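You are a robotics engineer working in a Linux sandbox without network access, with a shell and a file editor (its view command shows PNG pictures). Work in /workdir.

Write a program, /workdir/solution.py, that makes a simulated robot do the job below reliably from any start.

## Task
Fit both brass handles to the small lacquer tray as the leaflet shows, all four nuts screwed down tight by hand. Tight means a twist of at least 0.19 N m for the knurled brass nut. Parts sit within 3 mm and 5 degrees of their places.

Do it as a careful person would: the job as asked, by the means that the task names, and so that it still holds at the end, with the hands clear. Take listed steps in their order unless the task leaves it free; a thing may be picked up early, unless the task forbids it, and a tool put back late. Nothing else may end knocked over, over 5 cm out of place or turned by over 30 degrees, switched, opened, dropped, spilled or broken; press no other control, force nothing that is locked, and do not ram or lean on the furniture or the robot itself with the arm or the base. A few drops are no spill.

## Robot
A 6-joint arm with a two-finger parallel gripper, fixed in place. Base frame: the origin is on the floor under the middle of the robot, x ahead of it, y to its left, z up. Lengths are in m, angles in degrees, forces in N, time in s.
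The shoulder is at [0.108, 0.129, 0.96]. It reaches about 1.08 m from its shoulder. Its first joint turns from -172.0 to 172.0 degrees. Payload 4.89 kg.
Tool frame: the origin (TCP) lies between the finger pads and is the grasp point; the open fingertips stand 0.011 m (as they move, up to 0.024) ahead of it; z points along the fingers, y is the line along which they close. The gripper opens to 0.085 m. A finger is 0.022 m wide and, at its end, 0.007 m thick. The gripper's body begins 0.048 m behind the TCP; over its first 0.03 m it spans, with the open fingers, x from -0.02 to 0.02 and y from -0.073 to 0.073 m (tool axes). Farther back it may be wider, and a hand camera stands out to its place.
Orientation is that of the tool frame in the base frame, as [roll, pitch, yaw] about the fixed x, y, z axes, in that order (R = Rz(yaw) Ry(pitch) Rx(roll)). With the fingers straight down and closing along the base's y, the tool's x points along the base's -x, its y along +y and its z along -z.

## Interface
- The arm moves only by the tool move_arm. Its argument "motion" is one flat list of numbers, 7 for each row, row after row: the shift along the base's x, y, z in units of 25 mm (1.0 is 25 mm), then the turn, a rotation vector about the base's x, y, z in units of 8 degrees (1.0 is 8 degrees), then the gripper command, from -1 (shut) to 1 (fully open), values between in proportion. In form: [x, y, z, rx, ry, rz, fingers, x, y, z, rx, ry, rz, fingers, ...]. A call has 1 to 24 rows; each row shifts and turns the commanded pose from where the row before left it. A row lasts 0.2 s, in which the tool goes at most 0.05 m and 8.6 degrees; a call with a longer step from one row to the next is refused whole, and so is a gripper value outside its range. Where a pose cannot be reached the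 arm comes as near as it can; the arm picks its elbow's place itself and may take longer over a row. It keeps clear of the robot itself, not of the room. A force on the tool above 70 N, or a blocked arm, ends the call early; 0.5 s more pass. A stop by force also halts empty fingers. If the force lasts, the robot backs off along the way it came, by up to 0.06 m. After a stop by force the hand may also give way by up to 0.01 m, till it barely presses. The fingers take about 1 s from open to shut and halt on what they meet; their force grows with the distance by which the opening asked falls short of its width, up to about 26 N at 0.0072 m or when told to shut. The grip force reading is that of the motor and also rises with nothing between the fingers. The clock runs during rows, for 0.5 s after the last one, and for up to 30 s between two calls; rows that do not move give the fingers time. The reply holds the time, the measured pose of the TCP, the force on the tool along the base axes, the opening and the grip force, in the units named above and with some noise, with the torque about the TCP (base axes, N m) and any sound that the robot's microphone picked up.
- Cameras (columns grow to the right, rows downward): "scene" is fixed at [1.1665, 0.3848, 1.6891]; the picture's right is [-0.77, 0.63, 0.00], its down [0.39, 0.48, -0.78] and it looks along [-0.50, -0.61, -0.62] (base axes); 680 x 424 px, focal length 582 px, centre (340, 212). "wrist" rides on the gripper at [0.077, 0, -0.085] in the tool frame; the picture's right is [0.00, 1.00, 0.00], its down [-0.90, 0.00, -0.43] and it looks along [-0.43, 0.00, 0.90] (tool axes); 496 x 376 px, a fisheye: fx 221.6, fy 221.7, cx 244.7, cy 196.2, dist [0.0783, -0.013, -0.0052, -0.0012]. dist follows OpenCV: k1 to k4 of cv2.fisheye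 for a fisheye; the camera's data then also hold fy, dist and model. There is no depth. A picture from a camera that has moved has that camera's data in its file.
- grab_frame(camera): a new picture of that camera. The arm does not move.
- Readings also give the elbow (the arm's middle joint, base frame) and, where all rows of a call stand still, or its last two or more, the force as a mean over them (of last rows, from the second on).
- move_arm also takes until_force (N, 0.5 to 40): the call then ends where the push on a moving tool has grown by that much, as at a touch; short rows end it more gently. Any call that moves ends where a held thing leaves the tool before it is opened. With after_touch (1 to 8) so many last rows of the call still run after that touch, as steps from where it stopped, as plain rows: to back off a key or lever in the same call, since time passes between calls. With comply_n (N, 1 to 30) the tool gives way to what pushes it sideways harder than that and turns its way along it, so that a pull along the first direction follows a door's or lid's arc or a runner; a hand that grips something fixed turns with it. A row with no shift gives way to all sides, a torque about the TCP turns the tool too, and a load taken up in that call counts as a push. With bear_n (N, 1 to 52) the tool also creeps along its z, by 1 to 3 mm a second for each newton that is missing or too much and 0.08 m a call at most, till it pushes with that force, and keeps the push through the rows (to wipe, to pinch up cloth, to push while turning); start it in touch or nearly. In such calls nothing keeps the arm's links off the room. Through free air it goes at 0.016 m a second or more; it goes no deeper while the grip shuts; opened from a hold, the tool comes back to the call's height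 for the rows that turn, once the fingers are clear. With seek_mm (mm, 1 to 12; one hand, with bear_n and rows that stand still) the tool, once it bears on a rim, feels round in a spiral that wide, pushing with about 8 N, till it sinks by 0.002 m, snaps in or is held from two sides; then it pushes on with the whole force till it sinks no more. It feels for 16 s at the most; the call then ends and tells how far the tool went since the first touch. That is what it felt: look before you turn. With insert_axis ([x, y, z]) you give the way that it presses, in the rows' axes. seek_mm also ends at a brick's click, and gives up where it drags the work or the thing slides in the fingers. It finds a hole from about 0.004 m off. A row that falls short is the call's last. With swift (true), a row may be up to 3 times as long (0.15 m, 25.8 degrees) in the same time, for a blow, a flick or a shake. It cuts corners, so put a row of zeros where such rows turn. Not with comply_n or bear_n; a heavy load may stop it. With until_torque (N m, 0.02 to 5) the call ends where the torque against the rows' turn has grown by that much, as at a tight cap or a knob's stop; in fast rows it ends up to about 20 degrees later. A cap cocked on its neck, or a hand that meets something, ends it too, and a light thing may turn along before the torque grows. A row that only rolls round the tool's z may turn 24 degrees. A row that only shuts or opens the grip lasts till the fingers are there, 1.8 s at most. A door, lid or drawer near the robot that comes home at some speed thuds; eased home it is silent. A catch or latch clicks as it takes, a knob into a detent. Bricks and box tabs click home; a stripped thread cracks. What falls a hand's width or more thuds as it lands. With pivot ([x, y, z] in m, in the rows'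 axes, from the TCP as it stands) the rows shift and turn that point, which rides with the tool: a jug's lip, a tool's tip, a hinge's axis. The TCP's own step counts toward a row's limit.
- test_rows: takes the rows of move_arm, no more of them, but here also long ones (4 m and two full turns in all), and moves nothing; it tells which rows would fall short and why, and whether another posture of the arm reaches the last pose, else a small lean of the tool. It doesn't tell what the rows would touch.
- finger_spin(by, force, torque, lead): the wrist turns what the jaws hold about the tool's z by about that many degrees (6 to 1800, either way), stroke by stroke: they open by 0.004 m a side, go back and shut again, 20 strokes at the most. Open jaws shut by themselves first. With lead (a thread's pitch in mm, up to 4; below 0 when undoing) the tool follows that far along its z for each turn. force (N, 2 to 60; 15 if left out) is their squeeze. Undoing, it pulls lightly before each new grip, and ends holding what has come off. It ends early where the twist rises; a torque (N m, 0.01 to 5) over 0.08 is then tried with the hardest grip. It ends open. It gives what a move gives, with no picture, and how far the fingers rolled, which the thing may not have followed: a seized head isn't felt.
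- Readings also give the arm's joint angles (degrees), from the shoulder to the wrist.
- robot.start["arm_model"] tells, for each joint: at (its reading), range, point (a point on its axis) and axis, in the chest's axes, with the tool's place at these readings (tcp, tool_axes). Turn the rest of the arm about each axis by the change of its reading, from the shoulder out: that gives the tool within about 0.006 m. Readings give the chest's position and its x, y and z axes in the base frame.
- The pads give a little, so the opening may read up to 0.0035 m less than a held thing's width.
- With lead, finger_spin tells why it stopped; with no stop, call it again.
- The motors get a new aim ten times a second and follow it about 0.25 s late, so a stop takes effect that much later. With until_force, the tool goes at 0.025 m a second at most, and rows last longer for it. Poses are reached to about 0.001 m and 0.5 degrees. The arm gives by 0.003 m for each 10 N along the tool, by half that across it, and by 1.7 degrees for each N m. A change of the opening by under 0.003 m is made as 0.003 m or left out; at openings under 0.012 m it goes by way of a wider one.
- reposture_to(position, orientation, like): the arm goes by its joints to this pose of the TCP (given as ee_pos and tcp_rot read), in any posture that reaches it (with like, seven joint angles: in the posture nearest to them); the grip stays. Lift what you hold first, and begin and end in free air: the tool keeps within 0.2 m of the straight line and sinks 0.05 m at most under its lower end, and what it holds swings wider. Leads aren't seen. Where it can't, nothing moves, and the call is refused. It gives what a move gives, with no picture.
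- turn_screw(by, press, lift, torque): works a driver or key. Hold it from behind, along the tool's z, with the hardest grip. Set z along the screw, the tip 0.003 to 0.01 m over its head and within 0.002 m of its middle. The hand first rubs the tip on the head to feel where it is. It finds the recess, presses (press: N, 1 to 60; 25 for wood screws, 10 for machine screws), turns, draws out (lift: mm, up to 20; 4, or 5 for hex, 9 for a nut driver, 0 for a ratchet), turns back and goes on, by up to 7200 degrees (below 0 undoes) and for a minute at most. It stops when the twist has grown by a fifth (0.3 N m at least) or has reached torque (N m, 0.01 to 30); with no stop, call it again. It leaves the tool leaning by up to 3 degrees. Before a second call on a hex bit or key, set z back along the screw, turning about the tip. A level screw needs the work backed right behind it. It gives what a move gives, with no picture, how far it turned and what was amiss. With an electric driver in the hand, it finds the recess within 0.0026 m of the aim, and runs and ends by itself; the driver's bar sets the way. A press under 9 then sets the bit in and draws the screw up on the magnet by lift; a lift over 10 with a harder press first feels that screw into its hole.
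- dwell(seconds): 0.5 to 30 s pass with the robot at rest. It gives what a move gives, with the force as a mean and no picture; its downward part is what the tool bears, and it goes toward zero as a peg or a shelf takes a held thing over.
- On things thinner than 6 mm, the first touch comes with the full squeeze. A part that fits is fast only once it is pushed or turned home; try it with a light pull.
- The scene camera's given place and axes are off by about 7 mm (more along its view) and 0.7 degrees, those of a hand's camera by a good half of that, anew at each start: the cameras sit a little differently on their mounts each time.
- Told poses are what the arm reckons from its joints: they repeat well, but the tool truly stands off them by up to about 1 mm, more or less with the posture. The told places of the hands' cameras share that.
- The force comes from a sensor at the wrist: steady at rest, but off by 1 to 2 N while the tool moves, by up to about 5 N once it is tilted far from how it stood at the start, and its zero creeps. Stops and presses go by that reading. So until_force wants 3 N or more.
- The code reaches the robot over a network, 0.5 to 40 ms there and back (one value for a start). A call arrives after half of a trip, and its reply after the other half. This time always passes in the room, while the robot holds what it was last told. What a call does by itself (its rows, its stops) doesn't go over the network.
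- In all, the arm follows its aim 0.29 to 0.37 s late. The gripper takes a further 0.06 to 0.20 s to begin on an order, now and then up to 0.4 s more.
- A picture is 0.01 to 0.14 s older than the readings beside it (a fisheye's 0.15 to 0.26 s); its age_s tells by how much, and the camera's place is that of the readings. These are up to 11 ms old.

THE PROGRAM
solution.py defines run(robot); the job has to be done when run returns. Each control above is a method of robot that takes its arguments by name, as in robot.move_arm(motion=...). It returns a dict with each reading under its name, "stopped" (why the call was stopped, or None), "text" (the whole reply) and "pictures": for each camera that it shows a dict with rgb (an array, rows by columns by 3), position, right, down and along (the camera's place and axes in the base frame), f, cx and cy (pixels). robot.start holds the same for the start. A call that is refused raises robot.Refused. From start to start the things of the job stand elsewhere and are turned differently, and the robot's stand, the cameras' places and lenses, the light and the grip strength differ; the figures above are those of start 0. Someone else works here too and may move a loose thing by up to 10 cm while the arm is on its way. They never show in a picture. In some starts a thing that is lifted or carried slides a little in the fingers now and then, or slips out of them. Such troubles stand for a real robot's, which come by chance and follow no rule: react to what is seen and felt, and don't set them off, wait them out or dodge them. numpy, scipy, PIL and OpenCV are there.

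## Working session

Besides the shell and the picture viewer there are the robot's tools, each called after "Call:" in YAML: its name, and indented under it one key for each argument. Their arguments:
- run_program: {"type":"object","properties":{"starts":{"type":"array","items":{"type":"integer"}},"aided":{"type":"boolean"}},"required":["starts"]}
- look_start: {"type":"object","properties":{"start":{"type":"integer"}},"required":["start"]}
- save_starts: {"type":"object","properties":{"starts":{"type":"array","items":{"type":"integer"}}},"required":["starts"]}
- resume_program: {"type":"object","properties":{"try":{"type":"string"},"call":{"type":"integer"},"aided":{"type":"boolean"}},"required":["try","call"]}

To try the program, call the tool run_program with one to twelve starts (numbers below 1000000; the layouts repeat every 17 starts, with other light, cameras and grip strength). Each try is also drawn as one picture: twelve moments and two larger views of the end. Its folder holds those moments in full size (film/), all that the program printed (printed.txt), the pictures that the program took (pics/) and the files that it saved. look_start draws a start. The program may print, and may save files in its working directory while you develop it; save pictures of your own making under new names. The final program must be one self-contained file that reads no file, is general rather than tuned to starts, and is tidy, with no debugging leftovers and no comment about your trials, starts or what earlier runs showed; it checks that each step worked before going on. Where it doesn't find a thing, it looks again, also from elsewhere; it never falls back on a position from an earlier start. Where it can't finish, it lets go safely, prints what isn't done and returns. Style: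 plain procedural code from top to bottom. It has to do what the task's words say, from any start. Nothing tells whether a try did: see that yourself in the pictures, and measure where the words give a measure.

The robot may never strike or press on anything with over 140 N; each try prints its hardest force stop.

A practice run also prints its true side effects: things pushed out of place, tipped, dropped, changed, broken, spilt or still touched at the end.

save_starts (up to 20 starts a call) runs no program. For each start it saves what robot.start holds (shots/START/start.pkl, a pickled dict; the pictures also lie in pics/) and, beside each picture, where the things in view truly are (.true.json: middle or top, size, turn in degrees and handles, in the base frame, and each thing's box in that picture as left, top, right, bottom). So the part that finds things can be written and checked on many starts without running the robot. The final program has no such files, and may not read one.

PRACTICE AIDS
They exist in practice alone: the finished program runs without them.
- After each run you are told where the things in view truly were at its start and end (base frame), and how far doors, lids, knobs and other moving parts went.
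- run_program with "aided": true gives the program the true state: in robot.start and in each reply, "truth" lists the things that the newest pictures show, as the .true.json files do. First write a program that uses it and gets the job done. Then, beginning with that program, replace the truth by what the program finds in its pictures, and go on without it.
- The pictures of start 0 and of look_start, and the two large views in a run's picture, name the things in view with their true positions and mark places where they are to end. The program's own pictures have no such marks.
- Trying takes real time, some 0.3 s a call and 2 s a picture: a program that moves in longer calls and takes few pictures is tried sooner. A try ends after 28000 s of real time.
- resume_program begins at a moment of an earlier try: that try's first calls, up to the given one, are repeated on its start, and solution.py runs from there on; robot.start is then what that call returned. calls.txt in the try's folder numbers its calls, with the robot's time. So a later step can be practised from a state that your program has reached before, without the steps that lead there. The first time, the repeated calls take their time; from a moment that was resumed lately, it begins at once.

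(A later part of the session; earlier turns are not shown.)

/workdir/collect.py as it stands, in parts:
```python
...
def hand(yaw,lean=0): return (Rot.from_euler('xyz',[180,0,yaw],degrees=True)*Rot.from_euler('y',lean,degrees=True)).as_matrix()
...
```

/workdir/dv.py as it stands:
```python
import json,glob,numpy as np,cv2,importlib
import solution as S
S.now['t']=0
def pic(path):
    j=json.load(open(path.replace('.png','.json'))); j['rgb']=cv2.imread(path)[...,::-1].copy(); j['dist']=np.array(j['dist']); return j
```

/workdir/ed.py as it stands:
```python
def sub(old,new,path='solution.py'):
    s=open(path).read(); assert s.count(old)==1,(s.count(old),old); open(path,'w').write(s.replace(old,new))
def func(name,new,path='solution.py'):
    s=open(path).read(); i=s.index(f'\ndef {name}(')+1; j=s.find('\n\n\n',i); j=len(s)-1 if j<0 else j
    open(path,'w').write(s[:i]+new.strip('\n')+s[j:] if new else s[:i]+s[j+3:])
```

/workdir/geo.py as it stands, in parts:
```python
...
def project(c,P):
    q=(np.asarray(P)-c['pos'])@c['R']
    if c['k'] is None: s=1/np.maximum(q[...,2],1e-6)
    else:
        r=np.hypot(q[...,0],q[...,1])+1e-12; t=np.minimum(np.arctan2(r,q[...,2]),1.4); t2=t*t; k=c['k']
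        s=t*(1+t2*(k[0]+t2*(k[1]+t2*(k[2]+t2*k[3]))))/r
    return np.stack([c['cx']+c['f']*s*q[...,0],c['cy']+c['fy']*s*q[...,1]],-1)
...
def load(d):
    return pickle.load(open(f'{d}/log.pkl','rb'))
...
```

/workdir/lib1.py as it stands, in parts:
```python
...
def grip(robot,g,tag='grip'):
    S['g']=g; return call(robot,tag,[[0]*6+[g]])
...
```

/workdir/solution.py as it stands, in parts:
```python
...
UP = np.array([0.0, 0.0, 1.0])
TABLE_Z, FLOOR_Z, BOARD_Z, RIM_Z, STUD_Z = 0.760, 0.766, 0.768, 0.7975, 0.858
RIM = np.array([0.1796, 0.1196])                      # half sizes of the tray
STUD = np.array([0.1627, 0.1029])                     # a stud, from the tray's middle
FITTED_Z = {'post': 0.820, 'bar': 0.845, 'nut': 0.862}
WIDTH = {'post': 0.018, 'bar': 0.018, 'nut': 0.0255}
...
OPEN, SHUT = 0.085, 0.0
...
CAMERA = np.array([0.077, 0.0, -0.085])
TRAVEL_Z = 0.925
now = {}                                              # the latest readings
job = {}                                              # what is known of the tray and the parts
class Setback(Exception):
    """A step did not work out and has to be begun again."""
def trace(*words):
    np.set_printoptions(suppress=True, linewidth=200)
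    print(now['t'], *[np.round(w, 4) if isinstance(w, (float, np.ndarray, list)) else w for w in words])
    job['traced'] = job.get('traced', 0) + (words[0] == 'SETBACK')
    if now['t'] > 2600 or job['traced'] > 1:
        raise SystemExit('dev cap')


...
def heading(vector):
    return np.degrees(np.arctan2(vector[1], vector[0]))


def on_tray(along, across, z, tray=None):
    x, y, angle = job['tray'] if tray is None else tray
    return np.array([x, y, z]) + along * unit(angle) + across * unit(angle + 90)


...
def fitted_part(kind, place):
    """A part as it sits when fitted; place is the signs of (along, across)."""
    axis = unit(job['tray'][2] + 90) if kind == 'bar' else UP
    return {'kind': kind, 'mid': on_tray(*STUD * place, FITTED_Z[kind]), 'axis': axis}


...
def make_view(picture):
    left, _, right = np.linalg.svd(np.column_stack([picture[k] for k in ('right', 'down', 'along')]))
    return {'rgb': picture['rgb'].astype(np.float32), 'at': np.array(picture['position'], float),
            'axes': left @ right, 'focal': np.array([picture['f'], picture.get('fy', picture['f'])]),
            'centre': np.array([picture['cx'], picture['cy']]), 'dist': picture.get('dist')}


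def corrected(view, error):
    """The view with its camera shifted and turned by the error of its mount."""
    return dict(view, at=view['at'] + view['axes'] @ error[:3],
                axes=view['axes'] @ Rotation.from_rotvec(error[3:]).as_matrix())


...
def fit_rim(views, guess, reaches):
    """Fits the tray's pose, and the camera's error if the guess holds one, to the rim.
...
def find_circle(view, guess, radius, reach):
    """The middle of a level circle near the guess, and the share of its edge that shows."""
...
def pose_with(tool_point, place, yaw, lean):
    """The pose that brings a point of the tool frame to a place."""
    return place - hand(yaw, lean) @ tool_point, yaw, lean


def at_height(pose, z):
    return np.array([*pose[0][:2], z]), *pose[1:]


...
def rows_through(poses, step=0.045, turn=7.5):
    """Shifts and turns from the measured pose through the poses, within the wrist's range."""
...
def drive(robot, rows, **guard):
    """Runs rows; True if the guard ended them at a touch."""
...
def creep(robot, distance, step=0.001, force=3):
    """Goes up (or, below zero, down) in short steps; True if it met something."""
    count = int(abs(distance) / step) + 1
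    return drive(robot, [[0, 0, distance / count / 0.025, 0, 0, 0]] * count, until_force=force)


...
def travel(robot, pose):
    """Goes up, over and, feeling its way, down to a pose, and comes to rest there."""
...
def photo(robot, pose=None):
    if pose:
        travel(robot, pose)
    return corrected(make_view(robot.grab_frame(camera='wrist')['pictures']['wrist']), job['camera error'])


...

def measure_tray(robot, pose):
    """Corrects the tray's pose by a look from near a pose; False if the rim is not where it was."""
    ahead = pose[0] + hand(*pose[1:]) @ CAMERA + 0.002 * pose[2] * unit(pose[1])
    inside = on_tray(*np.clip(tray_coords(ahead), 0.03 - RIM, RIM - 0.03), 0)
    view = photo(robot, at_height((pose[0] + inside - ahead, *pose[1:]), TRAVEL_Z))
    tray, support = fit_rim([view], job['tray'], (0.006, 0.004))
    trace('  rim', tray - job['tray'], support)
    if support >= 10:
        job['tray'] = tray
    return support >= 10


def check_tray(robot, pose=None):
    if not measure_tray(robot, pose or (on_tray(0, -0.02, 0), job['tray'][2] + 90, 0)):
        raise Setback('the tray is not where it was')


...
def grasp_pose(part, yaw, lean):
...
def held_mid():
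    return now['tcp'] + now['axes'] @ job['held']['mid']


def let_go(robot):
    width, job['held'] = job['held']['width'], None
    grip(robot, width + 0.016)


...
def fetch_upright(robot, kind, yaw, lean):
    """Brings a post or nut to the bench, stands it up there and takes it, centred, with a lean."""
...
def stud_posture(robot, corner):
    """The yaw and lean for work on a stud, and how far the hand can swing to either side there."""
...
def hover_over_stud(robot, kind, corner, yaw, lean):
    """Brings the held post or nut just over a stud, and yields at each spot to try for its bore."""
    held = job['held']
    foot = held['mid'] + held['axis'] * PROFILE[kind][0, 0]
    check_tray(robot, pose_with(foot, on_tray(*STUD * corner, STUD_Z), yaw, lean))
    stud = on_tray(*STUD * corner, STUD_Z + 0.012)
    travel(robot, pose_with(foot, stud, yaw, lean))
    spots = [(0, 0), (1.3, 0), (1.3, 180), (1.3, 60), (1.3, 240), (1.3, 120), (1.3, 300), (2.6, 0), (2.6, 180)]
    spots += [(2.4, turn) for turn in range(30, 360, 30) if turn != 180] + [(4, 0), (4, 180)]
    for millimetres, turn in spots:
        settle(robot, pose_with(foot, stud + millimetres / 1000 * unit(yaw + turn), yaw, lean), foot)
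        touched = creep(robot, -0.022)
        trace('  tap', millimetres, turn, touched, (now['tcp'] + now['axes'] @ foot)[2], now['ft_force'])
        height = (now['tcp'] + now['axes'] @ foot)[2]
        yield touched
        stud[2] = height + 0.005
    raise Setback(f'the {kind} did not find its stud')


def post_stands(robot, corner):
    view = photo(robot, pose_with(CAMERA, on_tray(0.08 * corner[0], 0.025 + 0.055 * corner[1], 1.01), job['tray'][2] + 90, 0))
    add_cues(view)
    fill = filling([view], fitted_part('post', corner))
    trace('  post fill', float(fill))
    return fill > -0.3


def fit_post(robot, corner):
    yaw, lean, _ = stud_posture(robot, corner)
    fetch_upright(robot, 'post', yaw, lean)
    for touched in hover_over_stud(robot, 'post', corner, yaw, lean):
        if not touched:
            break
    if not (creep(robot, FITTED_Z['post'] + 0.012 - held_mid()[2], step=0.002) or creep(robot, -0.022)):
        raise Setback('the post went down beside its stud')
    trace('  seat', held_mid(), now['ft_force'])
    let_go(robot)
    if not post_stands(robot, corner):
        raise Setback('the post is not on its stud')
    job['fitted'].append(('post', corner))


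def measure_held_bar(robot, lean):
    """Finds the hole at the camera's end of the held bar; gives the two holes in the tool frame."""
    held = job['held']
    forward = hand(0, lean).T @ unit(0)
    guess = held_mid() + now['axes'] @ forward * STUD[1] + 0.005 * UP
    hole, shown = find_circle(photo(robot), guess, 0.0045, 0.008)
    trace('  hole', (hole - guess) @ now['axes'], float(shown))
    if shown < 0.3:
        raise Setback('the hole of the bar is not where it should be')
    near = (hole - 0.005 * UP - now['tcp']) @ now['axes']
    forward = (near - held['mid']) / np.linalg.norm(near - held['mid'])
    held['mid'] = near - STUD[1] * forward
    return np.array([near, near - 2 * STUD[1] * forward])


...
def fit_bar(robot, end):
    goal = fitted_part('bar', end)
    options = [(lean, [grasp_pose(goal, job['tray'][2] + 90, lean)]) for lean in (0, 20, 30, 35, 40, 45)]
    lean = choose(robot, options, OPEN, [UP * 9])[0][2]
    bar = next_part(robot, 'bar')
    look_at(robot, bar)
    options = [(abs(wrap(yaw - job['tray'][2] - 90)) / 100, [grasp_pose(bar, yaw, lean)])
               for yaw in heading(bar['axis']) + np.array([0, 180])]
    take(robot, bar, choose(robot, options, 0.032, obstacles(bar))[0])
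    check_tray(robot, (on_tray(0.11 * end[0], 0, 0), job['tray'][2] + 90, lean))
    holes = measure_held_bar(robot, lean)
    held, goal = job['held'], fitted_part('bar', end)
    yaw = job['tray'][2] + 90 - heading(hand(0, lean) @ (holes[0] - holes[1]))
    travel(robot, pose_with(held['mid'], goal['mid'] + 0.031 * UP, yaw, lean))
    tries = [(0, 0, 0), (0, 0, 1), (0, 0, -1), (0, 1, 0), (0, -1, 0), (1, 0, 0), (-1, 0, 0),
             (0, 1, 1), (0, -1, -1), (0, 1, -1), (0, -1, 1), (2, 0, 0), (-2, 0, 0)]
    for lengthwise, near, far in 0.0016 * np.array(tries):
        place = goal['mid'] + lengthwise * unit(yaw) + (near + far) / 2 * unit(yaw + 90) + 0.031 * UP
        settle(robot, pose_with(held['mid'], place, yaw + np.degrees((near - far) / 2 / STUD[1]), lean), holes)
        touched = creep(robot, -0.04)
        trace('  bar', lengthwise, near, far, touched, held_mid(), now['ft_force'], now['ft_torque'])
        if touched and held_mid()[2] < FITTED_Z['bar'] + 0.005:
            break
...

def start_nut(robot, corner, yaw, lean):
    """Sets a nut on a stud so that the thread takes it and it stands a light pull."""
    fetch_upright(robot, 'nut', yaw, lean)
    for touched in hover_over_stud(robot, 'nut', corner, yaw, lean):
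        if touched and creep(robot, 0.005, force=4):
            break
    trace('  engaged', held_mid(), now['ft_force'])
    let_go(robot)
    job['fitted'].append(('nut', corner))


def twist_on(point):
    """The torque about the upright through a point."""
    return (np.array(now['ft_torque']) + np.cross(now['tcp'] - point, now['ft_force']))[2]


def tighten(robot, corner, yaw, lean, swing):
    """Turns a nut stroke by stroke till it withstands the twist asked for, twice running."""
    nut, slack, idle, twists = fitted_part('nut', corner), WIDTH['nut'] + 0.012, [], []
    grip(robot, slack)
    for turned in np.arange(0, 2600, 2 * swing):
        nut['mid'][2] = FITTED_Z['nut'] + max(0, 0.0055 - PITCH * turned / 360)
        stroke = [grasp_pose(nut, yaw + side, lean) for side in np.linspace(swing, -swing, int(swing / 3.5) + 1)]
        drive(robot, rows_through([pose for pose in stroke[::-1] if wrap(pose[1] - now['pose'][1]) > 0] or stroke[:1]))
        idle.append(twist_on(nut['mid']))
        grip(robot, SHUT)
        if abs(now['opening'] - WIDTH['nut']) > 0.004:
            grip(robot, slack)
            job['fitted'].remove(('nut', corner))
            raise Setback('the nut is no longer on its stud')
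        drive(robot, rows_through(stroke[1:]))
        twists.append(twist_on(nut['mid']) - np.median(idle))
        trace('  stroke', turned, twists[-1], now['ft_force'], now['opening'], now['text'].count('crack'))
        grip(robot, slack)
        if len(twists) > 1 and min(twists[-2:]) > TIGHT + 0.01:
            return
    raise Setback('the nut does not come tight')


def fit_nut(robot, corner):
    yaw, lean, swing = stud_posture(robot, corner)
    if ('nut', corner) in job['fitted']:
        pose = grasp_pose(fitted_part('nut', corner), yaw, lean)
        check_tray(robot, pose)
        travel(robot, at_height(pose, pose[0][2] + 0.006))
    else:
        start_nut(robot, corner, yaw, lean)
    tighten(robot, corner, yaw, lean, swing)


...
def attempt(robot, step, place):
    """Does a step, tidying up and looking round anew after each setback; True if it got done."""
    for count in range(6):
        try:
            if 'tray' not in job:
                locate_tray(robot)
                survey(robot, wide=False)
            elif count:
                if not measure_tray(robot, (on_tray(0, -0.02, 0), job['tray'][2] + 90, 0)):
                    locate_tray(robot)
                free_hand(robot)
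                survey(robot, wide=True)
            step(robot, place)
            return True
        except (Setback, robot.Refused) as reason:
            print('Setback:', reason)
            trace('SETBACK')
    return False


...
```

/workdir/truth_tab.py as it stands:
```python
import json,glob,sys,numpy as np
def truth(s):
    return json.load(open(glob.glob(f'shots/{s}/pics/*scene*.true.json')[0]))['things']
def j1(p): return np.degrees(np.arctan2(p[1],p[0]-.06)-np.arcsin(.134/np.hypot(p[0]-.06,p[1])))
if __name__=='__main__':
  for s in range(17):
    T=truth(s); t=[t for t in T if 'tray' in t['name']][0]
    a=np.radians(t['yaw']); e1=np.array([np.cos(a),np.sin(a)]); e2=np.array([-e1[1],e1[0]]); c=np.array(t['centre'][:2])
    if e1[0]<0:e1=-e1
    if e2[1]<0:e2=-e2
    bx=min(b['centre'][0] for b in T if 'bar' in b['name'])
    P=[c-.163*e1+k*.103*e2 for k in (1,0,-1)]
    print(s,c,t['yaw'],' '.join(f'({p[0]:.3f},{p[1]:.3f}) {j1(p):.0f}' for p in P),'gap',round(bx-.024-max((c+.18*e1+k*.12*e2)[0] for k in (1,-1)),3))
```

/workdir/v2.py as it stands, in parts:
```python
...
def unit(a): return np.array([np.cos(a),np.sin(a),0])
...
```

```bash
cd /workdir && sed -n 25,45p collect.py; python - <<'E'
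import pickle,numpy as np
from scipy.spatial.transform import Rotation as R
np.set_printoptions(suppress=True,linewidth=200,precision=4)
d=pickle.load(open('runs/018_start0/log.pkl','rb'))
print(d['log'][3].keys())
for e in d['log'][:4]:
    print({k:(v if not hasattr(v,'shape') or v.size<10 else '') for k,v in e.items() if k not in('cam',)})
E
```

```text
    for i in range(0,len(rows),24): note(robot.move_arm(motion=[float(x) for q in rows[i:i+24] for x in q]))
    if np.linalg.norm(NOW['p']-p)>.004: print('short',np.round(p,3),NOW['p'],yaw,lean,NOW['stopped'])
def reachable(robot,p,yaw,lean):
    rows=rows_to([(np.array(p),yaw,lean,.04)],.1)
    r=robot.test_rows(motion=[float(x) for q in rows[:24] for x in q])
    return 'would fall short' not in r
def pic(robot,tag,**kw):
    q=robot.grab_frame(camera='wrist')
    LOG.append(dict(tag=tag,pic=q['pictures']['wrist'],r={k:NOW[k] for k in ('ee_pos','tcp_rot','opening','joint angles')},**kw))
def run(robot):
    note(robot.start)
    T=robot.start['truth']; T=T['things'] if isinstance(T,dict) else T
    t=[t for t in T if t['name']=='small lacquer tray'][0]; c=np.array([*t['centre'][:2],0]); a=t['yaw']
    v=np.array([-np.sin(np.radians(a)),np.cos(np.radians(a)),0]); v*=-np.sign(v@c); u=np.cross(v,[0,0,1]); U=np.degrees(np.arctan2(u[1],u[0])); Z=np.array([0,0,1.])
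    e=easy_yaw(c)
    go(robot,c+1.05*Z,e,hold=2); pic(robot,'high')
    for d in (135,45,-45,-135): go(robot,c+.90*Z,e+d,hold=2); pic(robot,'cal')
    for d in (-135,-45,45,135): go(robot,c+.07*u+1.0*Z,e+d,hold=2); pic(robot,'cal')
    cam=np.array([.0768,0,-.0845])
    for su,sv in ((-1,1),(-1,-1),(1,-1),(1,1)):
        s=c+su*.163*u+sv*.103*v
dict_keys(['tag', 'pic', 'r'])
{'tag': 'high', 'pic': {'position': array([ 0.3049, -0.3685,  1.1346]), 'right': array([0.9612, 0.2758, 0.0017]), 'down': array([ 0.2484, -0.8684,  0.4291]), 'along': array([ 0.1198, -0.4119, -0.9033]), 'f': 221.6, 'cx': 244.7, 'cy': 196.2, 'fy': 221.7, 'dist': array([ 0.0783, -0.013 , -0.0052, -0.0012]), 'model': 'fisheye', 'age_s': 0.194, 'rgb': array([[[0, 0, 0],
        [0, 0, 0],
        [0, 0, 0],
        ...,
        [0, 0, 0],
        [0, 0, 0],
        [1, 0, 0]],

       [[1, 2, 1],
        [2, 2, 1],
        [1, 1, 0],
        ...,
        [2, 2, 2],
        [1, 1, 0],
        [0, 0, 0]],

       [[0, 0, 0],
        [0, 0, 0],
        [0, 0, 0],
        ...,
        [1, 3, 2],
        [0, 1, 0],
        [0, 2, 1]],

       ...,

       [[1, 0, 1],
        [5, 3, 3],
        [5, 4, 5],
        ...,
        [0, 0, 0],
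        [0, 0, 0],
        [2, 1, 1]],

       [[0, 0, 0],
        [0, 0, 0],
        [2, 2, 2],
        ...,
        [0, 0, 0],
        [1, 0, 1],
        [0, 0, 0]],

       [[1, 0, 2],
        [1, 1, 1],
        [1, 2, 3],
        ...,
        [1, 0, 2],
        [0, 0, 1],
        [0, 0, 0]]], shape=(376, 496, 3), dtype=uint8)}, 'r': {'ee_pos': [0.3256, -0.4423, 1.0499], 'tcp_rot': [180.0, -0.1, 106.0], 'opening': 0.0853, 'joint angles': [-74.1, 2.4, 0.0, 101.3, 103.6, 90.0, 0.0]}}
{'tag': 'cal', 'pic': {'position': array([ 0.2882, -0.5099,  0.9844]), 'right': array([-0.8721,  0.4894, -0.0001]), 'down': array([0.4404, 0.7848, 0.4362]), 'along': array([ 0.2135,  0.3803, -0.8998]), 'f': 221.6, 'cx': 244.7, 'cy': 196.2, 'fy': 221.7, 'dist': array([ 0.0783, -0.013 , -0.0052, -0.0012]), 'model': 'fisheye', 'age_s': 0.195, 'rgb': array([[[2, 5, 2],
        [3, 5, 1],
        [1, 0, 0],
        ...,
        [0, 0, 1],
        [0, 0, 0],
        [0, 1, 1]],

       [[1, 4, 1],
        [2, 4, 2],
        [0, 0, 0],
        ...,
        [2, 1, 2],
        [0, 0, 0],
        [0, 1, 0]],

       [[0, 0, 0],
        [0, 1, 0],
        [0, 0, 0],
        ...,
        [2, 3, 3],
        [0, 1, 1],
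        [1, 1, 1]],

       ...,

       [[0, 0, 0],
        [1, 1, 0],
        [0, 1, 0],
        ...,
        [2, 1, 1],
        [1, 0, 1],
        [2, 0, 1]],

       [[0, 0, 0],
        [0, 1, 0],
        [2, 2, 2],
        ...,
        [0, 1, 0],
        [0, 0, 0],
        [0, 0, 0]],

       [[4, 3, 3],
        [0, 0, 0],
        [2, 2, 3],
        ...,
        [0, 3, 0],
        [0, 0, 0],
        [0, 0, 1]]], shape=(376, 496, 3), dtype=uint8)}, 'r': {'ee_pos': [0.3257, -0.4425, 0.9001], 'tcp_rot': [179.9, 0.3, -119.3], 'opening': 0.0853, 'joint angles': [-74.2, 11.5, 0.0, 115.1, 126.4, 89.8, -134.9]}}
{'tag': 'cal', 'pic': {'position': array([ 0.259 , -0.4053,  0.9851]), 'right': array([0.4803, 0.8771, 0.0002]), 'down': array([ 0.7916, -0.4336,  0.4305]), 'along': array([ 0.3778, -0.2066, -0.9026]), 'f': 221.6, 'cx': 244.7, 'cy': 196.2, 'fy': 221.7, 'dist': array([ 0.0783, -0.013 , -0.0052, -0.0012]), 'model': 'fisheye', 'age_s': 0.173, 'rgb': array([[[3, 2, 4],
        [0, 0, 2],
        [0, 0, 0],
        ...,
        [2, 1, 1],
        [1, 2, 0],
        [0, 0, 0]],

       [[3, 2, 2],
        [1, 0, 2],
        [1, 0, 1],
        ...,
        [2, 0, 0],
        [1, 1, 1],
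        [0, 0, 1]],

       [[3, 2, 2],
        [1, 1, 1],
        [0, 0, 0],
        ...,
        [2, 0, 0],
        [2, 3, 2],
        [1, 1, 1]],

       ...,

       [[0, 0, 0],
        [0, 0, 0],
        [0, 0, 0],
        ...,
        [0, 0, 0],
        [0, 0, 0],
        [0, 0, 0]],

       [[0, 1, 1],
        [2, 2, 3],
        [0, 0, 0],
        ...,
        [0, 0, 0],
        [0, 0, 1],
        [0, 0, 0]],

       [[2, 1, 1],
        [2, 1, 1],
        [1, 1, 1],
        ...,
        [0, 0, 0],
        [0, 0, 0],
        [0, 0, 0]]], shape=(376, 496, 3), dtype=uint8)}, 'r': {'ee_pos': [0.326, -0.4424, 0.9004], 'tcp_rot': [-179.9, 0.0, 151.3], 'opening': 0.0853, 'joint angles': [-74.0, 11.4, 0.0, 115.3, 126.7, 90.1, -45.3]}}
{'tag': 'cal', 'pic': {'position': array([ 0.364 , -0.3755,  0.985 ]), 'right': array([ 0.8722, -0.489 , -0.0021]), 'down': array([-0.4408, -0.7881,  0.4296]), 'along': array([-0.2117, -0.3738, -0.903 ]), 'f': 221.6, 'cx': 244.7, 'cy': 196.2, 'fy': 221.7, 'dist': array([ 0.0783, -0.013 , -0.0052, -0.0012]), 'model': 'fisheye', 'age_s': 0.174, 'rgb': array([[[3, 3, 3],
        [2, 2, 2],
        [2, 2, 2],
        ...,
        [1, 1, 0],
        [0, 0, 0],
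        [0, 0, 0]],

       [[0, 2, 1],
        [0, 2, 1],
        [2, 3, 3],
        ...,
        [2, 2, 2],
        [0, 0, 0],
        [0, 0, 0]],

       [[0, 0, 0],
        [0, 2, 0],
        [2, 2, 2],
        ...,
        [2, 2, 1],
        [0, 1, 0],
        [0, 0, 1]],

       ...,

       [[2, 0, 0],
        [0, 0, 0],
        [0, 0, 0],
        ...,
        [1, 0, 0],
        [1, 0, 0],
        [0, 0, 0]],

       [[1, 1, 2],
        [0, 0, 0],
        [0, 1, 1],
        ...,
        [0, 0, 0],
        [0, 0, 0],
        [0, 0, 0]],

       [[0, 2, 0],
        [2, 3, 3],
        [0, 1, 1],
        ...,
        [0, 0, 0],
        [0, 0, 0],
        [0, 0, 0]]], shape=(376, 496, 3), dtype=uint8)}, 'r': {'ee_pos': [0.326, -0.4424, 0.9006], 'tcp_rot': [-179.8, 0.0, 60.7], 'opening': 0.0853, 'joint angles': [-74.0, 11.4, 0.0, 115.1, 126.5, 90.1, 45.3]}}
```

```bash
cd /workdir && cat > t9.py <<'E'
from dv import *
np.set_printoptions(suppress=True,linewidth=200,precision=4)
err=np.array([0.0011,0.0023,-0.0088,0.0008,-0.0049,-0.0026]); tr=np.array([.3264,-.4415,5.33])
ims=[]
for n in ('389','390','445','446'):
    j=pic(f'runs/021_start0/pics/{n}_wrist.png'); v0=S.make_view(j); v=S.corrected(v0,err)
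    A=v0['axes']@np.linalg.inv(np.array([[0,1,0],[-.9,0,-.43],[-.43,0,.9]]).T); tcp=v0['at']-A@S.CAMERA
    print(v0['at'],tcp,S.heading(A[:,0]),A[2],j['age_s'])
    for z in (.006,.0085,.011):
        g=tcp+A@[.1029,0,z]
        for r in (.004,.0045):
            m,s=S.find_circle(v,g,r,.008); print(n,z,r,(m-g)@A,round(s,2))
E
python t9.py; python -c "
import solution as S, numpy as np
print(S.on_tray(.11,0,0,(0.3261,-0.4416,5.373)))"
```

```text
[ 0.4294 -0.3542  1.0096] [ 0.4367 -0.4312  0.9245] 95.35864276565447 [-0.0017  0.0005 -1.0026] 0.173
389 0.006 0.004 [-0.0036  0.      0.    ] 0.88
389 0.006 0.0045 [-0.0025  0.0006  0.    ] 0.91
389 0.0085 0.004 [-0.0031 -0.0001  0.    ] 0.88
389 0.0085 0.0045 [-0.002   0.0005  0.    ] 0.9
389 0.011 0.004 [-0.0026 -0.0002  0.    ] 0.87
389 0.011 0.0045 [-0.002   0.0004  0.    ] 0.89
[ 0.4294 -0.3542  1.0096] [ 0.4367 -0.4312  0.9245] 95.36541479010705 [-0.0016  0.0005 -1.0026] 0.2
390 0.006 0.004 [-0.0036  0.      0.    ] 0.88
390 0.006 0.0045 [-0.0025  0.0006  0.    ] 0.91
390 0.0085 0.004 [-0.0031 -0.0001  0.    ] 0.88
390 0.0085 0.0045 [-0.002   0.0005  0.    ] 0.91
390 0.011 0.004 [-0.0027 -0.0002  0.    ] 0.88
390 0.011 0.0045 [-0.0021  0.0004  0.    ] 0.89
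[ 0.2105 -0.3745  1.0084] [ 0.2176 -0.4518  0.9236] 95.12486763874365 [-0.0053  0.0021 -1.0025] 0.176
445 0.006 0.004 [-0.0011  0.0002  0.    ] 0.85
445 0.006 0.0045 [-0.0001  0.0003  0.    ] 0.86
445 0.0085 0.004 [-0.0004  0.0001  0.    ] 0.88
445 0.0085 0.0045 [ 0.0004  0.0001 -0.    ] 0.86
445 0.011 0.004 [ 0.0002  0.0001 -0.    ] 0.88
445 0.011 0.0045 [ 0.0008  0.     -0.    ] 0.85
[ 0.2105 -0.3745  1.0084] [ 0.2176 -0.4518  0.9236] 95.12361926943795 [-0.0055  0.0022 -1.0025] 0.202
446 0.006 0.004 [-0.0011  0.0002  0.    ] 0.85
446 0.006 0.0045 [-0.0001  0.0003  0.    ] 0.86
446 0.0085 0.004 [-0.0004  0.0001  0.    ] 0.87
446 0.0085 0.0045 [ 0.0004  0.0001 -0.    ] 0.86
446 0.011 0.004 [ 0.0001  0.0001 -0.    ] 0.88
446 0.011 0.0045 [ 0.0008  0.     -0.    ] 0.85
[ 0.43561668 -0.43129969  0.        ]
```

```bash
cd /workdir && sed -i 's/for r in (.004,.0045)/for r in (.0047,.0049,.0051)/; s/(.389.,.390.,.445.,.446.)/("390","446")/' t9.py && python t9.py; cat > t10.py <<'E'
from dv import *
np.set_printoptions(suppress=True,linewidth=200,precision=4)
err=np.array([0.0011,0.0023,-0.0088,0.0008,-0.0049,-0.0026]); tr=np.array([.3264,-.4415,5.33])
S.job.update({'tray':tr,'first tray':tr,'loose':[],'fitted':[]})
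ims=[]
for n,c in (('521',(1,1)),('644',(1,-1)),('788',(-1,-1)),('880',(-1,-1)),('755',(-1,1)),('755',(-1,-1)),('492',(1,1)),('492',(1,-1))):
    v=S.corrected(S.make_view(pic(f'runs/021_start0/pics/{n}_wrist.png')),err)
    p=S.on_tray(*S.STUD*c,S.STUD_Z)
    m,s=S.find_circle(v,p,.003,.004)
    m2,s2=S.find_circle(v,p-.008*S.UP,.0049,.004)
    print(n,c,m,(m-p)*1000,round(s,2),(m2-p)*1000,round(s2,2),v['at']-p)
    px=S.project(v,m); im=cv2.getRectSubPix(v['rgb'].astype(np.uint8),(40,40),tuple(px.astype(float)))
    ims.append(cv2.resize(im,None,fx=5,fy=5,interpolation=cv2.INTER_CUBIC)[...,::-1])
cv2.imwrite('m0.png',np.hstack(ims))
E
python t10.py
```

```text
[ 0.4294 -0.3542  1.0096] [ 0.4367 -0.4312  0.9245] 95.36541479010705 [-0.0016  0.0005 -1.0026] 0.2
390 0.006 0.0047 [-0.0028 -0.0002  0.    ] 0.93
390 0.006 0.0049 [-0.0026 -0.0002  0.    ] 0.95
390 0.006 0.0051 [-0.0023 -0.0002  0.    ] 0.96
390 0.0085 0.0047 [-0.0018  0.0004  0.    ] 0.91
390 0.0085 0.0049 [-0.0021 -0.0002  0.    ] 0.94
390 0.0085 0.0051 [-0.0019 -0.0002  0.    ] 0.95
390 0.011 0.0047 [-0.0014  0.0005  0.    ] 0.9
390 0.011 0.0049 [-0.0017 -0.0002  0.    ] 0.93
390 0.011 0.0051 [-0.0015 -0.0003  0.    ] 0.95
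[ 0.2105 -0.3745  1.0084] [ 0.2176 -0.4518  0.9236] 95.12361926943795 [-0.0055  0.0022 -1.0025] 0.202
446 0.006 0.0047 [0.0001 0.0002 0.    ] 0.86
446 0.006 0.0049 [-0.      0.0001  0.    ] 0.83
446 0.006 0.0051 [-0.0007  0.0002  0.    ] 0.83
446 0.0085 0.0047 [ 0.0006  0.0002 -0.    ] 0.86
446 0.0085 0.0049 [ 0.0007  0.0001 -0.    ] 0.85
446 0.0085 0.0051 [-0.0002  0.0002  0.    ] 0.83
446 0.011 0.0047 [ 0.0011  0.0002 -0.    ] 0.86
446 0.011 0.0049 [ 0.0013  0.0002 -0.    ] 0.86
446 0.011 0.0051 [ 0.0012  0.     -0.    ] 0.83
521 (1, 1) [ 0.4792 -0.3239  0.858 ] [0.3286 0.0429 0.    ] 0.79 [ 0.7286  0.6143 -8.    ] 0.75 [-0.0095 -0.0114  0.16  ]
644 (1, -1) [ 0.496  -0.5246  0.858 ] [-1.9857  4.2714  0.    ] 0.71 [ 0.6429 -2.5714 -8.    ] 0.68 [-0.0188  0.0778  0.1596]
788 (-1, -1) [ 0.1782 -0.5631  0.858 ] [ 4.2714 -4.0429  0.    ] 0.7 [-1.6286 -2.1286 -8.    ] 0.66 [0.0067 0.0788 0.1605]
880 (-1, -1) [ 0.178  -0.5631  0.858 ] [ 4.0571 -4.0429  0.    ] 0.72 [-1.5429 -2.2429 -8.    ] 0.63 [0.0052 0.0782 0.1598]
755 (-1, 1) [ 0.1551 -0.3544  0.858 ] [ 0.2429 -0.2857  0.    ] 0.48 [-1.2571 -0.2857 -8.    ] 0.66 [ 0.166  -0.0292  0.1614]
755 (-1, -1) [ 0.1782 -0.5548  0.858 ] [4.2714 4.2714 0.    ] 0.52 [-2.0857 -0.3286 -8.    ] 0.54 [0.1469 0.1757 0.1614]
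492 (1, 1) [ 0.4742 -0.3269  0.858 ] [-4.6    -2.9571  0.    ] 0.5 [ 2.2429  1.3    -8.    ] 0.54 [-0.1567 -0.0585  0.16  ]
492 (1, -1) [ 0.4934 -0.5246  0.858 ] [-4.6     4.2714  0.    ] 0.62 [ 2.1143  0.0857 -8.    ] 0.56 [-0.1758  0.1464  0.16  ]
```

View /workdir/m0.png

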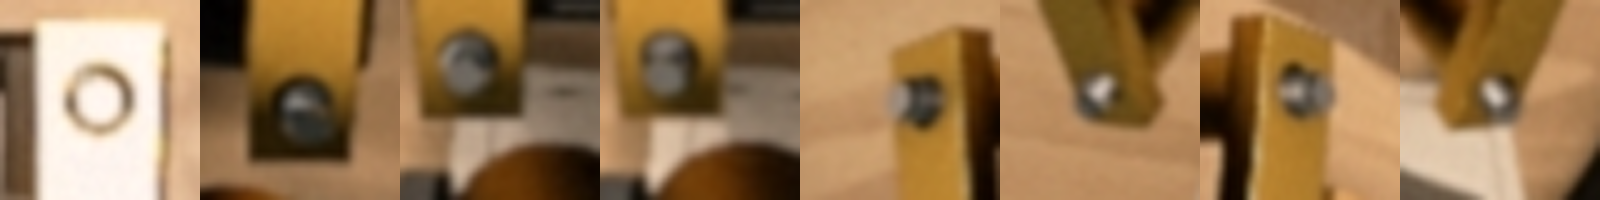

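```bash
cd /workdir && cat runs/012_start0/printed.txt | cut -c1-220 | head -60; sed -n '1,200p' runs/012_start0/solution.py | tail -40; sed -n 588,620p runs/021_start0/calls.txt
```

```text
5 [ 0.1 -0.3 -0.3] [0.4834, -0.3245, 0.8854] [0.3, 0.3, 0.3] [0.5, 0.1, 0.1] 0.0256 True
  up [0.4833, -0.3243, 0.8913] [0.1, -0.4, -1.1] None
4 [0.2 0.6 0.3] [0.4827, -0.3235, 0.885] [0.2, 0.8, -0.1] [0.5, 0.7, 0.2] 0.0256 True
  up [0.4826, -0.3232, 0.8909] [0.4, 0.2, -1.2] None
3.2 [-0.1  0.2  0.2] [0.4816, -0.3238, 0.8849] [0.3, -0.4, 0.6] [0.4, -0.2, 0.0] 0.0256 True
  up [0.4813, -0.3237, 0.8909] [0.3, 0.1, -0.8] None
2.6 [0.7 0.3 0.1] [0.4818, -0.3237, 0.8852] [0.9, -0.4, 0.7] [0.6, -0.2, 0.7] 0.0256 True
  up [0.4817, -0.3234, 0.8913] [0.4, -0.2, -0.9] None
2.2 [-0.3  0.1  0.4] [0.4801, -0.3238, 0.8851] [-0.2, -0.3, 0.1] [0.0, -0.4, -0.1] 0.0256 True
  up [0.4802, -0.3237, 0.891] [0.1, 0.2, -0.5] None
1.8 [-0.   0.6 -0.4] [0.4802, -0.3237, 0.8851] [-0.3, 0.0, 0.3] [-0.3, -0.1, 0.3] 0.0256 True
  up [0.4801, -0.3238, 0.8914] [0.6, 0.2, -1.1] None
1.4 [-0.3  0.3  0. ] [0.4787, -0.324, 0.8833] [0.1, 0.4, -0.7] [0.5, 0.3, -0.4] 0.0256 True
  up [0.4788, -0.324, 0.8834] [-0.1, 0.7, 0.7] stopped in row 3: the force on the tool changed by as much as was asked; the commanded pose now lies on the row's line, as far along as the tool got
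spin 258.9 [0.4792, -0.3244, 0.8816] [-179.5, 0.0, -24.5] [-0.3, 0.2, -0.5] [-0.04, -0.05, 0.03] 0.0384 0.0 mean force: [-0.28, 0.27, -0.58] | fingers rolled: 1020.0 | strokes: 7
spin 280.5 [0.4791, -0.3243, 0.882] [-179.5, -0.1, 5.4] [-0.5, 0.1, -0.1] [-0.04, -0.08, 0.02] 0.0384 0.1 mean force: [-0.08, -0.1, -0.14] | fingers rolled: 90.0 | strokes: 2
grip 284.8 [0.4791, -0.3245, 0.8815] [-180.0, -0.1, 95.4] [2.9, 0.5, -0.1] [-0.11, -0.04, 0.01] 0.0256 26.1 mean force: [2.07, 0.54, -0.13]
tw 286.1 [0.4791, -0.3245, 0.8815] [179.9, -0.1, 93.4] [4.7, 0.1, 0.0] [-0.04, 0.01, 0.04] 0.0256 26.2 mean force: [5.17, 0.14, 0.2]
tw 287.3 [0.479, -0.3245, 0.8815] [179.9, -0.1, 91.5] [5.4, 0.1, 0.0] [-0.03, 0.09, 0.04] 0.0256 25.6 mean force: [5.07, 0.13, 0.04]
tw 288.6 [0.479, -0.3245, 0.8815] [179.9, -0.1, 89.4] [5.2, 0.5, -0.2] [-0.07, 0.07, 0.03] 0.0256 25.3 mean force: [5.21, 0.5, -0.24]
tw 289.8 [0.4789, -0.3245, 0.8815] [179.9, -0.1, 87.4] [5.0, 0.5, -0.7] [-0.07, 0.04, 0.04] 0.0256 25.8 mean force: [5.2, 0.4, -0.49]
tw 291.0 [0.4789, -0.3245, 0.8815] [179.9, -0.1, 85.4] [4.6, 0.6, -0.4] [-0.08, -0.01, 0.04] 0.0256 25.9 mean force: [4.8, 0.46, -0.23]
tw 292.3 [0.4789, -0.3245, 0.8815] [179.9, -0.1, 83.5] [5.2, 0.9, -0.4] [-0.12, 0.05, 0.02] 0.0256 26.2 mean force: [5.11, 0.71, -0.32]
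tw 293.5 [0.4788, -0.3245, 0.8815] [179.9, -0.1, 81.3] [5.2, 0.4, -0.3] [-0.06, 0.06, 0.02] 0.0256 26.3 mean force: [5.28, 0.34, -0.35]
tw 294.8 [0.4788, -0.3244, 0.8815] [179.9, -0.2, 79.4] [4.8, -0.1, -0.3] [0.01, 0.02, 0.03] 0.0256 25.8 mean force: [5.12, -0.05, -0.12]
grip 296.4 [0.4788, -0.3244, 0.8815] [179.9, -0.2, 79.4] [0.0, -0.1, -0.1] [0.02, -0.01, 0.02] 0.0364 0.2 mean force: [0.18, -0.15, -0.05]
    for i in range(n):
        go(robot,p,R,hold=1)
        p0,R0=pose(S['r']); e=(p0+R0@tip-p-R@tip)
        a=Rot.from_matrix(R0@R.T).as_rotvec(degrees=True)
        if np.linalg.norm(e[:2])<tol and abs(a).max()<atol: break
    return i,(e*1000).round(1),a.round(2)
HEX=[(0,0)]+[(1.3*np.cos(a),1.3*np.sin(a)) for a in np.arange(6)*np.pi/3]+[(2.4*np.cos(a),2.4*np.sin(a)) for a in np.arange(12)*np.pi/6]
def pick(robot,q,z,R,w):
    go(robot,[*q,.92],R,G(w)); settle(robot,np.array([*q,z+.03]),R)
    go(robot,[*q,z],R,step=.01,hold=1); grip(robot,-1,''); go(robot,[*q,.93],R)
def tapin(robot,s,R,ztouch,zseat):
    for o in HEX:
        t=s+np.array(o)/1000
        settle(robot,np.array([*t,ztouch+.004]),R)
        r=call(robot,'',[[0,0,-.04,0,0,0,-1]]*10,until_force=3)
        print(np.round(o,1),r['ee_pos'],r['ft_force'],r['ft_torque'],bool(r['stopped']))
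        if not r['stopped']:
            n=int((P()[2]-zseat+.004)/.003)
            r=call(robot,'seat',[[0,0,-.12,0,0,0,-1]]*n,until_force=4)
            return t
        call(robot,'',[[0,0,(ztouch+.004-P()[2])/.025,0,0,0,-1]])
def run(robot):
    S['r']=robot.dwell(seconds=.5); S['g']=-1
    R=down(95.3)
    s=np.array([.4784,-.3240])
    for o in (5,4,3.2,2.6,2.2,1.8,1.4,1.0):
        t=s+[o/1000,0]
        e=settle(robot,np.array([*t,.889]),R)
        r=call(robot,'',[[0,0,-.04,0,0,0,-1]]*9,until_force=3)
        r2=still(robot,3,'')
        print(o,e[1],r['ee_pos'],r['ft_force'],r2['ft_force'],r2['opening'],bool(r['stopped']))
        r=call(robot,'',[[0,0,.04,0,0,0,-1]]*6,until_force=4)
        print('  up',r['ee_pos'],r['ft_force'],r['stopped'])
        if r['stopped']: break
    call(robot,'',[[0,0,-.04,0,0,0,-1]]*3,until_force=3)
    r=show('spin',robot.finger_spin(by=1800,lead=1.5,torque=.25))
    r=show('spin',robot.finger_spin(by=90,lead=1.5,torque=.3))
    go(robot,[*s,P()[2]],R,G(.036)); grip(robot,-1)
    for i in range(8): call(robot,'tw',[[0,0,0,0,0,-.25,-1],[0]*6+[-1],[0]*6+[-1]])
    grip(robot,G(.036)); go(robot,[*s,.93],R)
588 995.9 s move_arm
589 996.0 s grab_frame
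590 997.2 s move_arm
591 999.5 s move_arm
592 1000.5 s move_arm
593 1004.2 s move_arm
594 1006.0 s move_arm
595 1007.1 s move_arm
596 1008.8 s move_arm
597 1010.6 s move_arm
598 1011.7 s move_arm
599 1014.0 s move_arm
600 1015.8 s move_arm
601 1016.9 s move_arm
602 1017.9 s move_arm
603 1018.9 s move_arm
604 1020.0 s move_arm
605 1021.0 s move_arm
606 1022.1 s move_arm
607 1023.1 s move_arm
608 1024.2 s move_arm
609 1025.9 s move_arm
610 1027.8 s move_arm
611 1028.8 s move_arm
612 1031.2 s move_arm
613 1032.5 s move_arm
614 1033.7 s move_arm
615 1035.2 s move_arm
616 1037.6 s move_arm
617 1038.9 s move_arm
618 1042.9 s move_arm
619 1044.6 s move_arm
620 1048.8 s move_arm
```

```bash
cd /workdir && cat runs/015_start0/printed.txt | cut -c1-200 | tail -32;  cat runs/014_start0/printed.txt | cut -c1-200 | tail -12; grep -h "grasp_force\|grip" runs/016_start4/printed.txt | head -5
```

```text
grip 131.1 [0.4777, -0.3248, 0.8839] [179.9, 0.2, 95.0] [0.4, -0.3, -0.1] [0.02, 0.06, 0.01] 0.0404 0.1 mean force: [1.29, 0.4, -0.73]
20 [-1.1, 3.8, -0.2] 0.17 0.16 0.14 [-180.0, -34.7, 130.1] 0.0252 None
21 [1.2, 2.1, 0.3] 0.15 0.14 0.13 [179.8, -34.9, 130.3] 0.0256 None
22 [2.9, 2.2, 0.0] 0.08 0.1 0.1 [-179.4, -34.9, 129.7] 0.0256 None
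23 [2.4, 1.1, 0.2] 0.21 0.22 0.11 [179.8, -34.7, 130.2] 0.0252 None
24 [0.5, 1.6, 0.7] 0.42 0.38 0.09 [179.7, -35.0, 130.6] 0.0256 None
25 [1.2, 2.2, 0.6] 0.47 0.39 0.15 [-180.0, -34.8, 130.6] 0.0256 None
26 [0.6, 1.6, 0.0] 0.43 0.33 0.15 [-180.0, -35.4, 130.7] 0.0256 None
27 [1.2, 1.8, 0.3] 0.44 0.36 0.13 [179.8, -35.3, 130.6] 0.0256 None
28 [0.5, 2.2, 0.3] 0.45 0.34 0.17 [-180.0, -35.1, 130.7] 0.0256 None
grip 361.3 [0.4815, -0.3235, 0.878] [179.9, -35.0, -169.9] [0.7, 1.1, 0.6] [-0.15, 0.02, 0.07] 0.0404 0.0 mean force: [0.49, 1.12, 0.45]
spin 379.1 [0.4785, -0.3241, 0.8775] [-179.5, -0.1, 95.5] [0.7, 0.5, 0.3] [-0.07, 0.11, 0.03] 0.038 0.0 mean force: [0.39, 0.25, 0.05] | fingers rolled: 0.0 | strokes: 2 | stopped: the twist at the wr
spin 391.2 [0.4785, -0.3242, 0.8775] [-179.4, -0.1, 93.8] [0.2, 0.6, 0.1] [-0.09, 0.03, 0.02] 0.038 0.1 mean force: [0.25, 0.35, 0.17] | fingers rolled: 0.0 | strokes: 2 | stopped: the twist at the wr
spin 401.2 [0.4782, -0.3233, 0.8774] [-179.8, 0.7, 4.0] [0.2, 0.7, 0.0] [-0.1, 0.03, 0.04] 0.038 0.1 mean force: [0.27, 0.44, 0.13] | fingers rolled: 90.0 | strokes: 2
spin 416.5 [0.4781, -0.323, 0.8772] [180.0, 0.5, -25.4] [0.0, 0.3, 0.0] [-0.06, -0.01, 0.0] 0.0384 0.1 mean force: [-0.13, 0.24, 0.26] | fingers rolled: 90.0 | strokes: 2
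21 [1.0, 1.7, 0.4] [1.4, 1.8, 0.2] 0.03 0.07 [-179.9, -35.1, 129.5] 0.0256 None
22 [0.7, 0.9, 0.9] [1.4, -0.6, -3.6] -0.02 0.12 [179.9, -34.9, 130.2] 0.0256 None
23 [0.3, 3.7, 1.0] [1.2, 1.3, 0.2] 0.04 0.17 [-179.8, -35.1, 130.3] 0.0252 None
24 [1.3, 3.4, 1.1] [2.6, 1.6, 0.5] -0.22 0.11 [-179.8, -35.1, 168.7] 0.0252 stopped in row 4
25 [0.4, 4.4, 2.3] [0.9, 0.0, 1.6] -0.27 0.05 [-179.9, -35.1, -171.4] 0.0252 stopped in row 2
26 [0.3, 2.8, 0.6] [1.6, -0.1, 0.2] -0.26 0.16 [-179.9, -35.2, 164.0] 0.0252 stopped in row 6
27 [-0.1, 2.4, 0.1] [-0.2, 1.4, -0.3] -0.3 0.1 [-179.7, -35.2, 140.9] 0.0252 stopped in row 8
28 [1.3, -1.1, 0.3] [0.1, 0.6, 0.4] -0.15 0.07 [179.9, -35.2, -175.5] 0.0252 stopped in row 3
29 [0.6, 4.1, 2.5] [-0.9, 0.0, 0.6] -0.26 0.1 [179.7, -35.1, -171.9] 0.0252 stopped in row 2
30 [0.9, 3.0, 1.9] [-1.1, 0.2, 1.1] -0.2 0.06 [-180.0, -35.0, -171.8] 0.0256 stopped in row 2
31 [0.5, 5.2, 2.4] [0.4, 0.4, 0.5] -0.25 0.1 [179.7, -35.0, -172.3] 0.0252 stopped in row 2
grip 413.5 [0.4828, -0.3234, 0.8781] [-179.9, -34.8, -170.5] [0.6, 0.9, 0.6] [-0.1, -0.02, 0.08] 0.04 0.1 mean force: [0.46, 1.1, 0.57]
grip 45.0 [0.2644, -0.4569, 0.7915] [-180.0, 40.0, 0.0] [2.3, -2.5, 18.0] [0.44, -0.01, -0.41] 0.0255 43.3 mean force: [1.26, -1.78, 17.35]
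grip 73.1 [0.25, -0.4541, 0.792] [179.8, 0.0, 179.7] [-0.2, -0.1, 0.6] [-0.02, -0.02, 0.0] 0.0255 43.8 mean force: [-0.12, -0.27, 0.49]
grip 91.9 [0.265, -0.4538, 0.7917] [180.0, 40.2, 0.1] [2.3, 2.9, 18.8] [0.3, -0.04, -0.48] 0.0255 43.6 mean force: [1.62, -0.8, 16.59]
```

```bash
cd /workdir
cat > e1.py <<'E'
from ed import *
func('measure_tray','''
def measure_tray(robot, along=0.0, across=-0.02, turn=90):
    """Corrects the tray's pose by a look at its rim; False if the rim is not where it was."""
    view = photo(robot, (on_tray(along, across, TRAVEL_Z), job['tray'][2] + turn, 0))
    tray, support = fit_rim([view], job['tray'], (0.006, 0.004))
    trace('  rim', along, across, tray - job['tray'], support)
    if support >= 18:
        job['tray'] = tray
    return support >= 18
''')
func('check_tray','''
def check_tray(robot, *station):
    if not (station and measure_tray(robot, *station) or measure_tray(robot)):
        raise Setback('the tray is not where it was')


def check_corner(robot, corner):
    """Measures the tray from right over a corner, where a fitted bar does not hide the rim."""
    check_tray(robot, (RIM[0] - 0.007 - CAMERA[0]) * corner[0], 0.08 * corner[1], 90 - 90 * corner[0])
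''')
sub("check_tray(robot, pose_with(foot, on_tray(*STUD * corner, STUD_Z), yaw, lean))","check_corner(robot, corner)")
func('post_stands','')
func('fit_post','''
def fit_post(robot, corner):
    yaw, lean, _ = stud_posture(robot, corner)
    fetch_upright(robot, 'post', yaw, lean)
    for touched in hover_over_stud(robot, 'post', corner, yaw, lean):
        if not touched:
            break
    if not (creep(robot, FITTED_Z['post'] + 0.012 - held_mid()[2], step=0.002) or creep(robot, -0.022)):
        raise Setback('the post went down beside its stud')
    trace('  seat', held_mid(), now['ft_force'])
    let_go(robot)
    creep(robot, grasp_pose(fitted_part('post', corner), yaw, lean)[0][2] - now['tcp'][2], step=0.002)
    grip(robot, SHUT)
    stands = abs(now['opening'] - WIDTH['post']) < 0.004
    grip(robot, WIDTH['post'] + 0.016)
    if not stands:
        raise Setback('the post does not stand on its stud')
    job['fitted'].append(('post', corner))
''')
func('measure_held_bar','''
def measure_held_bar(robot, lean):
    """Finds the hole at the camera's end of the held bar; gives the two holes in the tool frame."""
    held = job['held']
    forward = hand(0, lean).T @ unit(0)
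    guess = held_mid() + now['axes'] @ forward * STUD[1] + 0.005 * UP
    hole, shown = find_circle(photo(robot), guess, 0.0049, 0.008)
    trace('  hole', (hole - guess) @ now['axes'], float(shown))
    if shown < 0.3:
        raise Setback('the hole of the bar is not where it should be')
    held['mid'] = held['mid'] + forward * ((hole - guess) @ now['axes'] @ forward)
    return held['mid'] + np.outer([STUD[1], -STUD[1]], forward)
''')
sub("""    check_tray(robot, (on_tray(0.11 * end[0], 0, 0), job['tray'][2] + 90, lean))
    holes = measure_held_bar(robot, lean)
    held, goal = job['held'], fitted_part('bar', end)
    yaw = job['tray'][2] + 90 - heading(hand(0, lean) @ (holes[0] - holes[1]))
    travel(robot, pose_with(held['mid'], goal['mid'] + 0.031 * UP, yaw, lean))
""","""    check_tray(robot, 0.09 * end[0], 0)
    held, goal, yaw = job['held'], fitted_part('bar', end), job['tray'][2] + 90
    travel(robot, pose_with(held['mid'], goal['mid'] + 0.031 * UP, yaw, lean))
    holes = measure_held_bar(robot, lean)
""")
func('start_nut','''
def start_nut(robot, corner, yaw, lean):
    """Sets a nut on a stud and turns it a little, till the thread holds it against a light pull."""
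    fetch_upright(robot, 'nut', yaw, lean)
    for touched in hover_over_stud(robot, 'nut', corner, yaw, lean):
        if touched:
            drive(robot, rows_through([pose_with(job['held']['mid'], held_mid(), yaw - turn, lean)
                                       for turn in range(6, 31, 6)]))
            trace('  turned', held_mid(), now['ft_force'])
            if creep(robot, 0.005, force=4):
                break
    trace('  engaged', held_mid(), now['ft_force'])
    let_go(robot)
    job['fitted'].append(('nut', corner))
''')
sub("""        idle.append(twist_on(nut['mid']))
        grip(robot, SHUT)""","""        idle.append(twist_on(nut['mid']))
        free = np.array(now['ft_force'])
        grip(robot, SHUT)""")
sub("""        trace('  stroke', turned, twists[-1], now['ft_force'], now['opening'], now['text'].count('crack'))
""","""        trace('  stroke', turned, twists[-1], now['ft_force'] - free, now['opening'], now['text'].count('crack'))
        nut['mid'][:2] += 0.00008 * (now['ft_force'] - free)[:2]      # a side force shows where its axis is
""")
sub("""        pose = grasp_pose(fitted_part('nut', corner), yaw, lean)
        check_tray(robot, pose)
""","""        check_corner(robot, corner)
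        pose = grasp_pose(fitted_part('nut', corner), yaw, lean)
""")
sub("if not measure_tray(robot, (on_tray(0, -0.02, 0), job['tray'][2] + 90, 0)):","if not measure_tray(robot):")
sub("now['t'] > 2600 or job['traced'] > 1","now['t'] > 3000 or job['traced'] > 3")
E
python e1.py && python -c "import solution" && python truth_tab.py 2>/dev/null | head -60
```

```text
0 [ 0.326 -0.442] -175.0 (0.155,-0.354) -96 (0.164,-0.456) -94 (0.173,-0.559) -92 gap 0.061
1 [0.37  0.224] -92.0 (0.261,0.065) -22 (0.364,0.061) -14 (0.467,0.058) -11 gap -0.138
2 [ 0.195 -0.495] 8.0 (0.019,-0.416) -114 (0.034,-0.518) -108 (0.048,-0.620) -104 gap 0.037
3 [ 0.215 -0.536] 179.0 (0.054,-0.430) -109 (0.052,-0.533) -105 (0.050,-0.636) -103 gap 0.08
4 [ 0.256 -0.456] 178.0 (0.097,-0.347) -107 (0.093,-0.450) -103 (0.090,-0.553) -101 gap 0.049
5 [ 0.162 -0.604] -177.0 (-0.006,-0.510) -113 (-0.001,-0.613) -108 (0.005,-0.715) -105 gap 0.063
6 [ 0.189 -0.598] -1.0 (0.028,-0.492) -110 (0.026,-0.595) -106 (0.024,-0.698) -104 gap 0.063
7 [ 0.196 -0.485] 178.0 (0.037,-0.376) -114 (0.033,-0.479) -109 (0.030,-0.582) -106 gap 0.047
8 [ 0.256 -0.508] -179.0 (0.091,-0.408) -105 (0.093,-0.511) -101 (0.095,-0.614) -99 gap 0.089
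9 [ 0.35  -0.467] -178.0 (0.184,-0.370) -92 (0.187,-0.473) -91 (0.191,-0.576) -90 gap 0.043
10 [ 0.261 -0.445] -172.0 (0.085,-0.366) -107 (0.100,-0.468) -102 (0.114,-0.570) -98 gap 0.021
11 [ 0.278 -0.489] 179.0 (0.117,-0.383) -102 (0.115,-0.486) -99 (0.113,-0.589) -98 gap 0.087
12 [ 0.109 -0.513] -178.0 (-0.057,-0.416) -124 (-0.054,-0.519) -117 (-0.050,-0.622) -112 gap 0.084
13 [ 0.161 -0.477] -176.0 (-0.009,-0.386) -120 (-0.002,-0.488) -113 (0.006,-0.591) -108 gap 0.063
14 [ 0.167 -0.436] -175.0 (-0.004,-0.348) -123 (0.005,-0.450) -114 (0.014,-0.553) -109 gap 0.07
15 [ 0.373 -0.48 ] 178.0 (0.214,-0.371) -87 (0.210,-0.474) -88 (0.207,-0.577) -89 gap 0.02
16 [ 0.298 -0.536] -172.0 (0.122,-0.457) -99 (0.137,-0.559) -96 (0.151,-0.661) -94 gap 0.084
```

```bash
cd /workdir && cat > e1.py <<'E'
from ed import *
sub("""    travel(robot, pose_with(held['mid'], goal['mid'] + 0.031 * UP, yaw, lean))
    holes = measure_held_bar(robot, lean)
""","""    travel(robot, at_height(pose_with(held['mid'], goal['mid'], yaw, lean), TRAVEL_Z))
    holes = measure_held_bar(robot, lean)
    travel(robot, pose_with(held['mid'], goal['mid'] + 0.031 * UP, yaw, lean))
""")
E
python e1.py && python -m pyflakes solution.py
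```

```text
python3.13: No module named pyflakes
```

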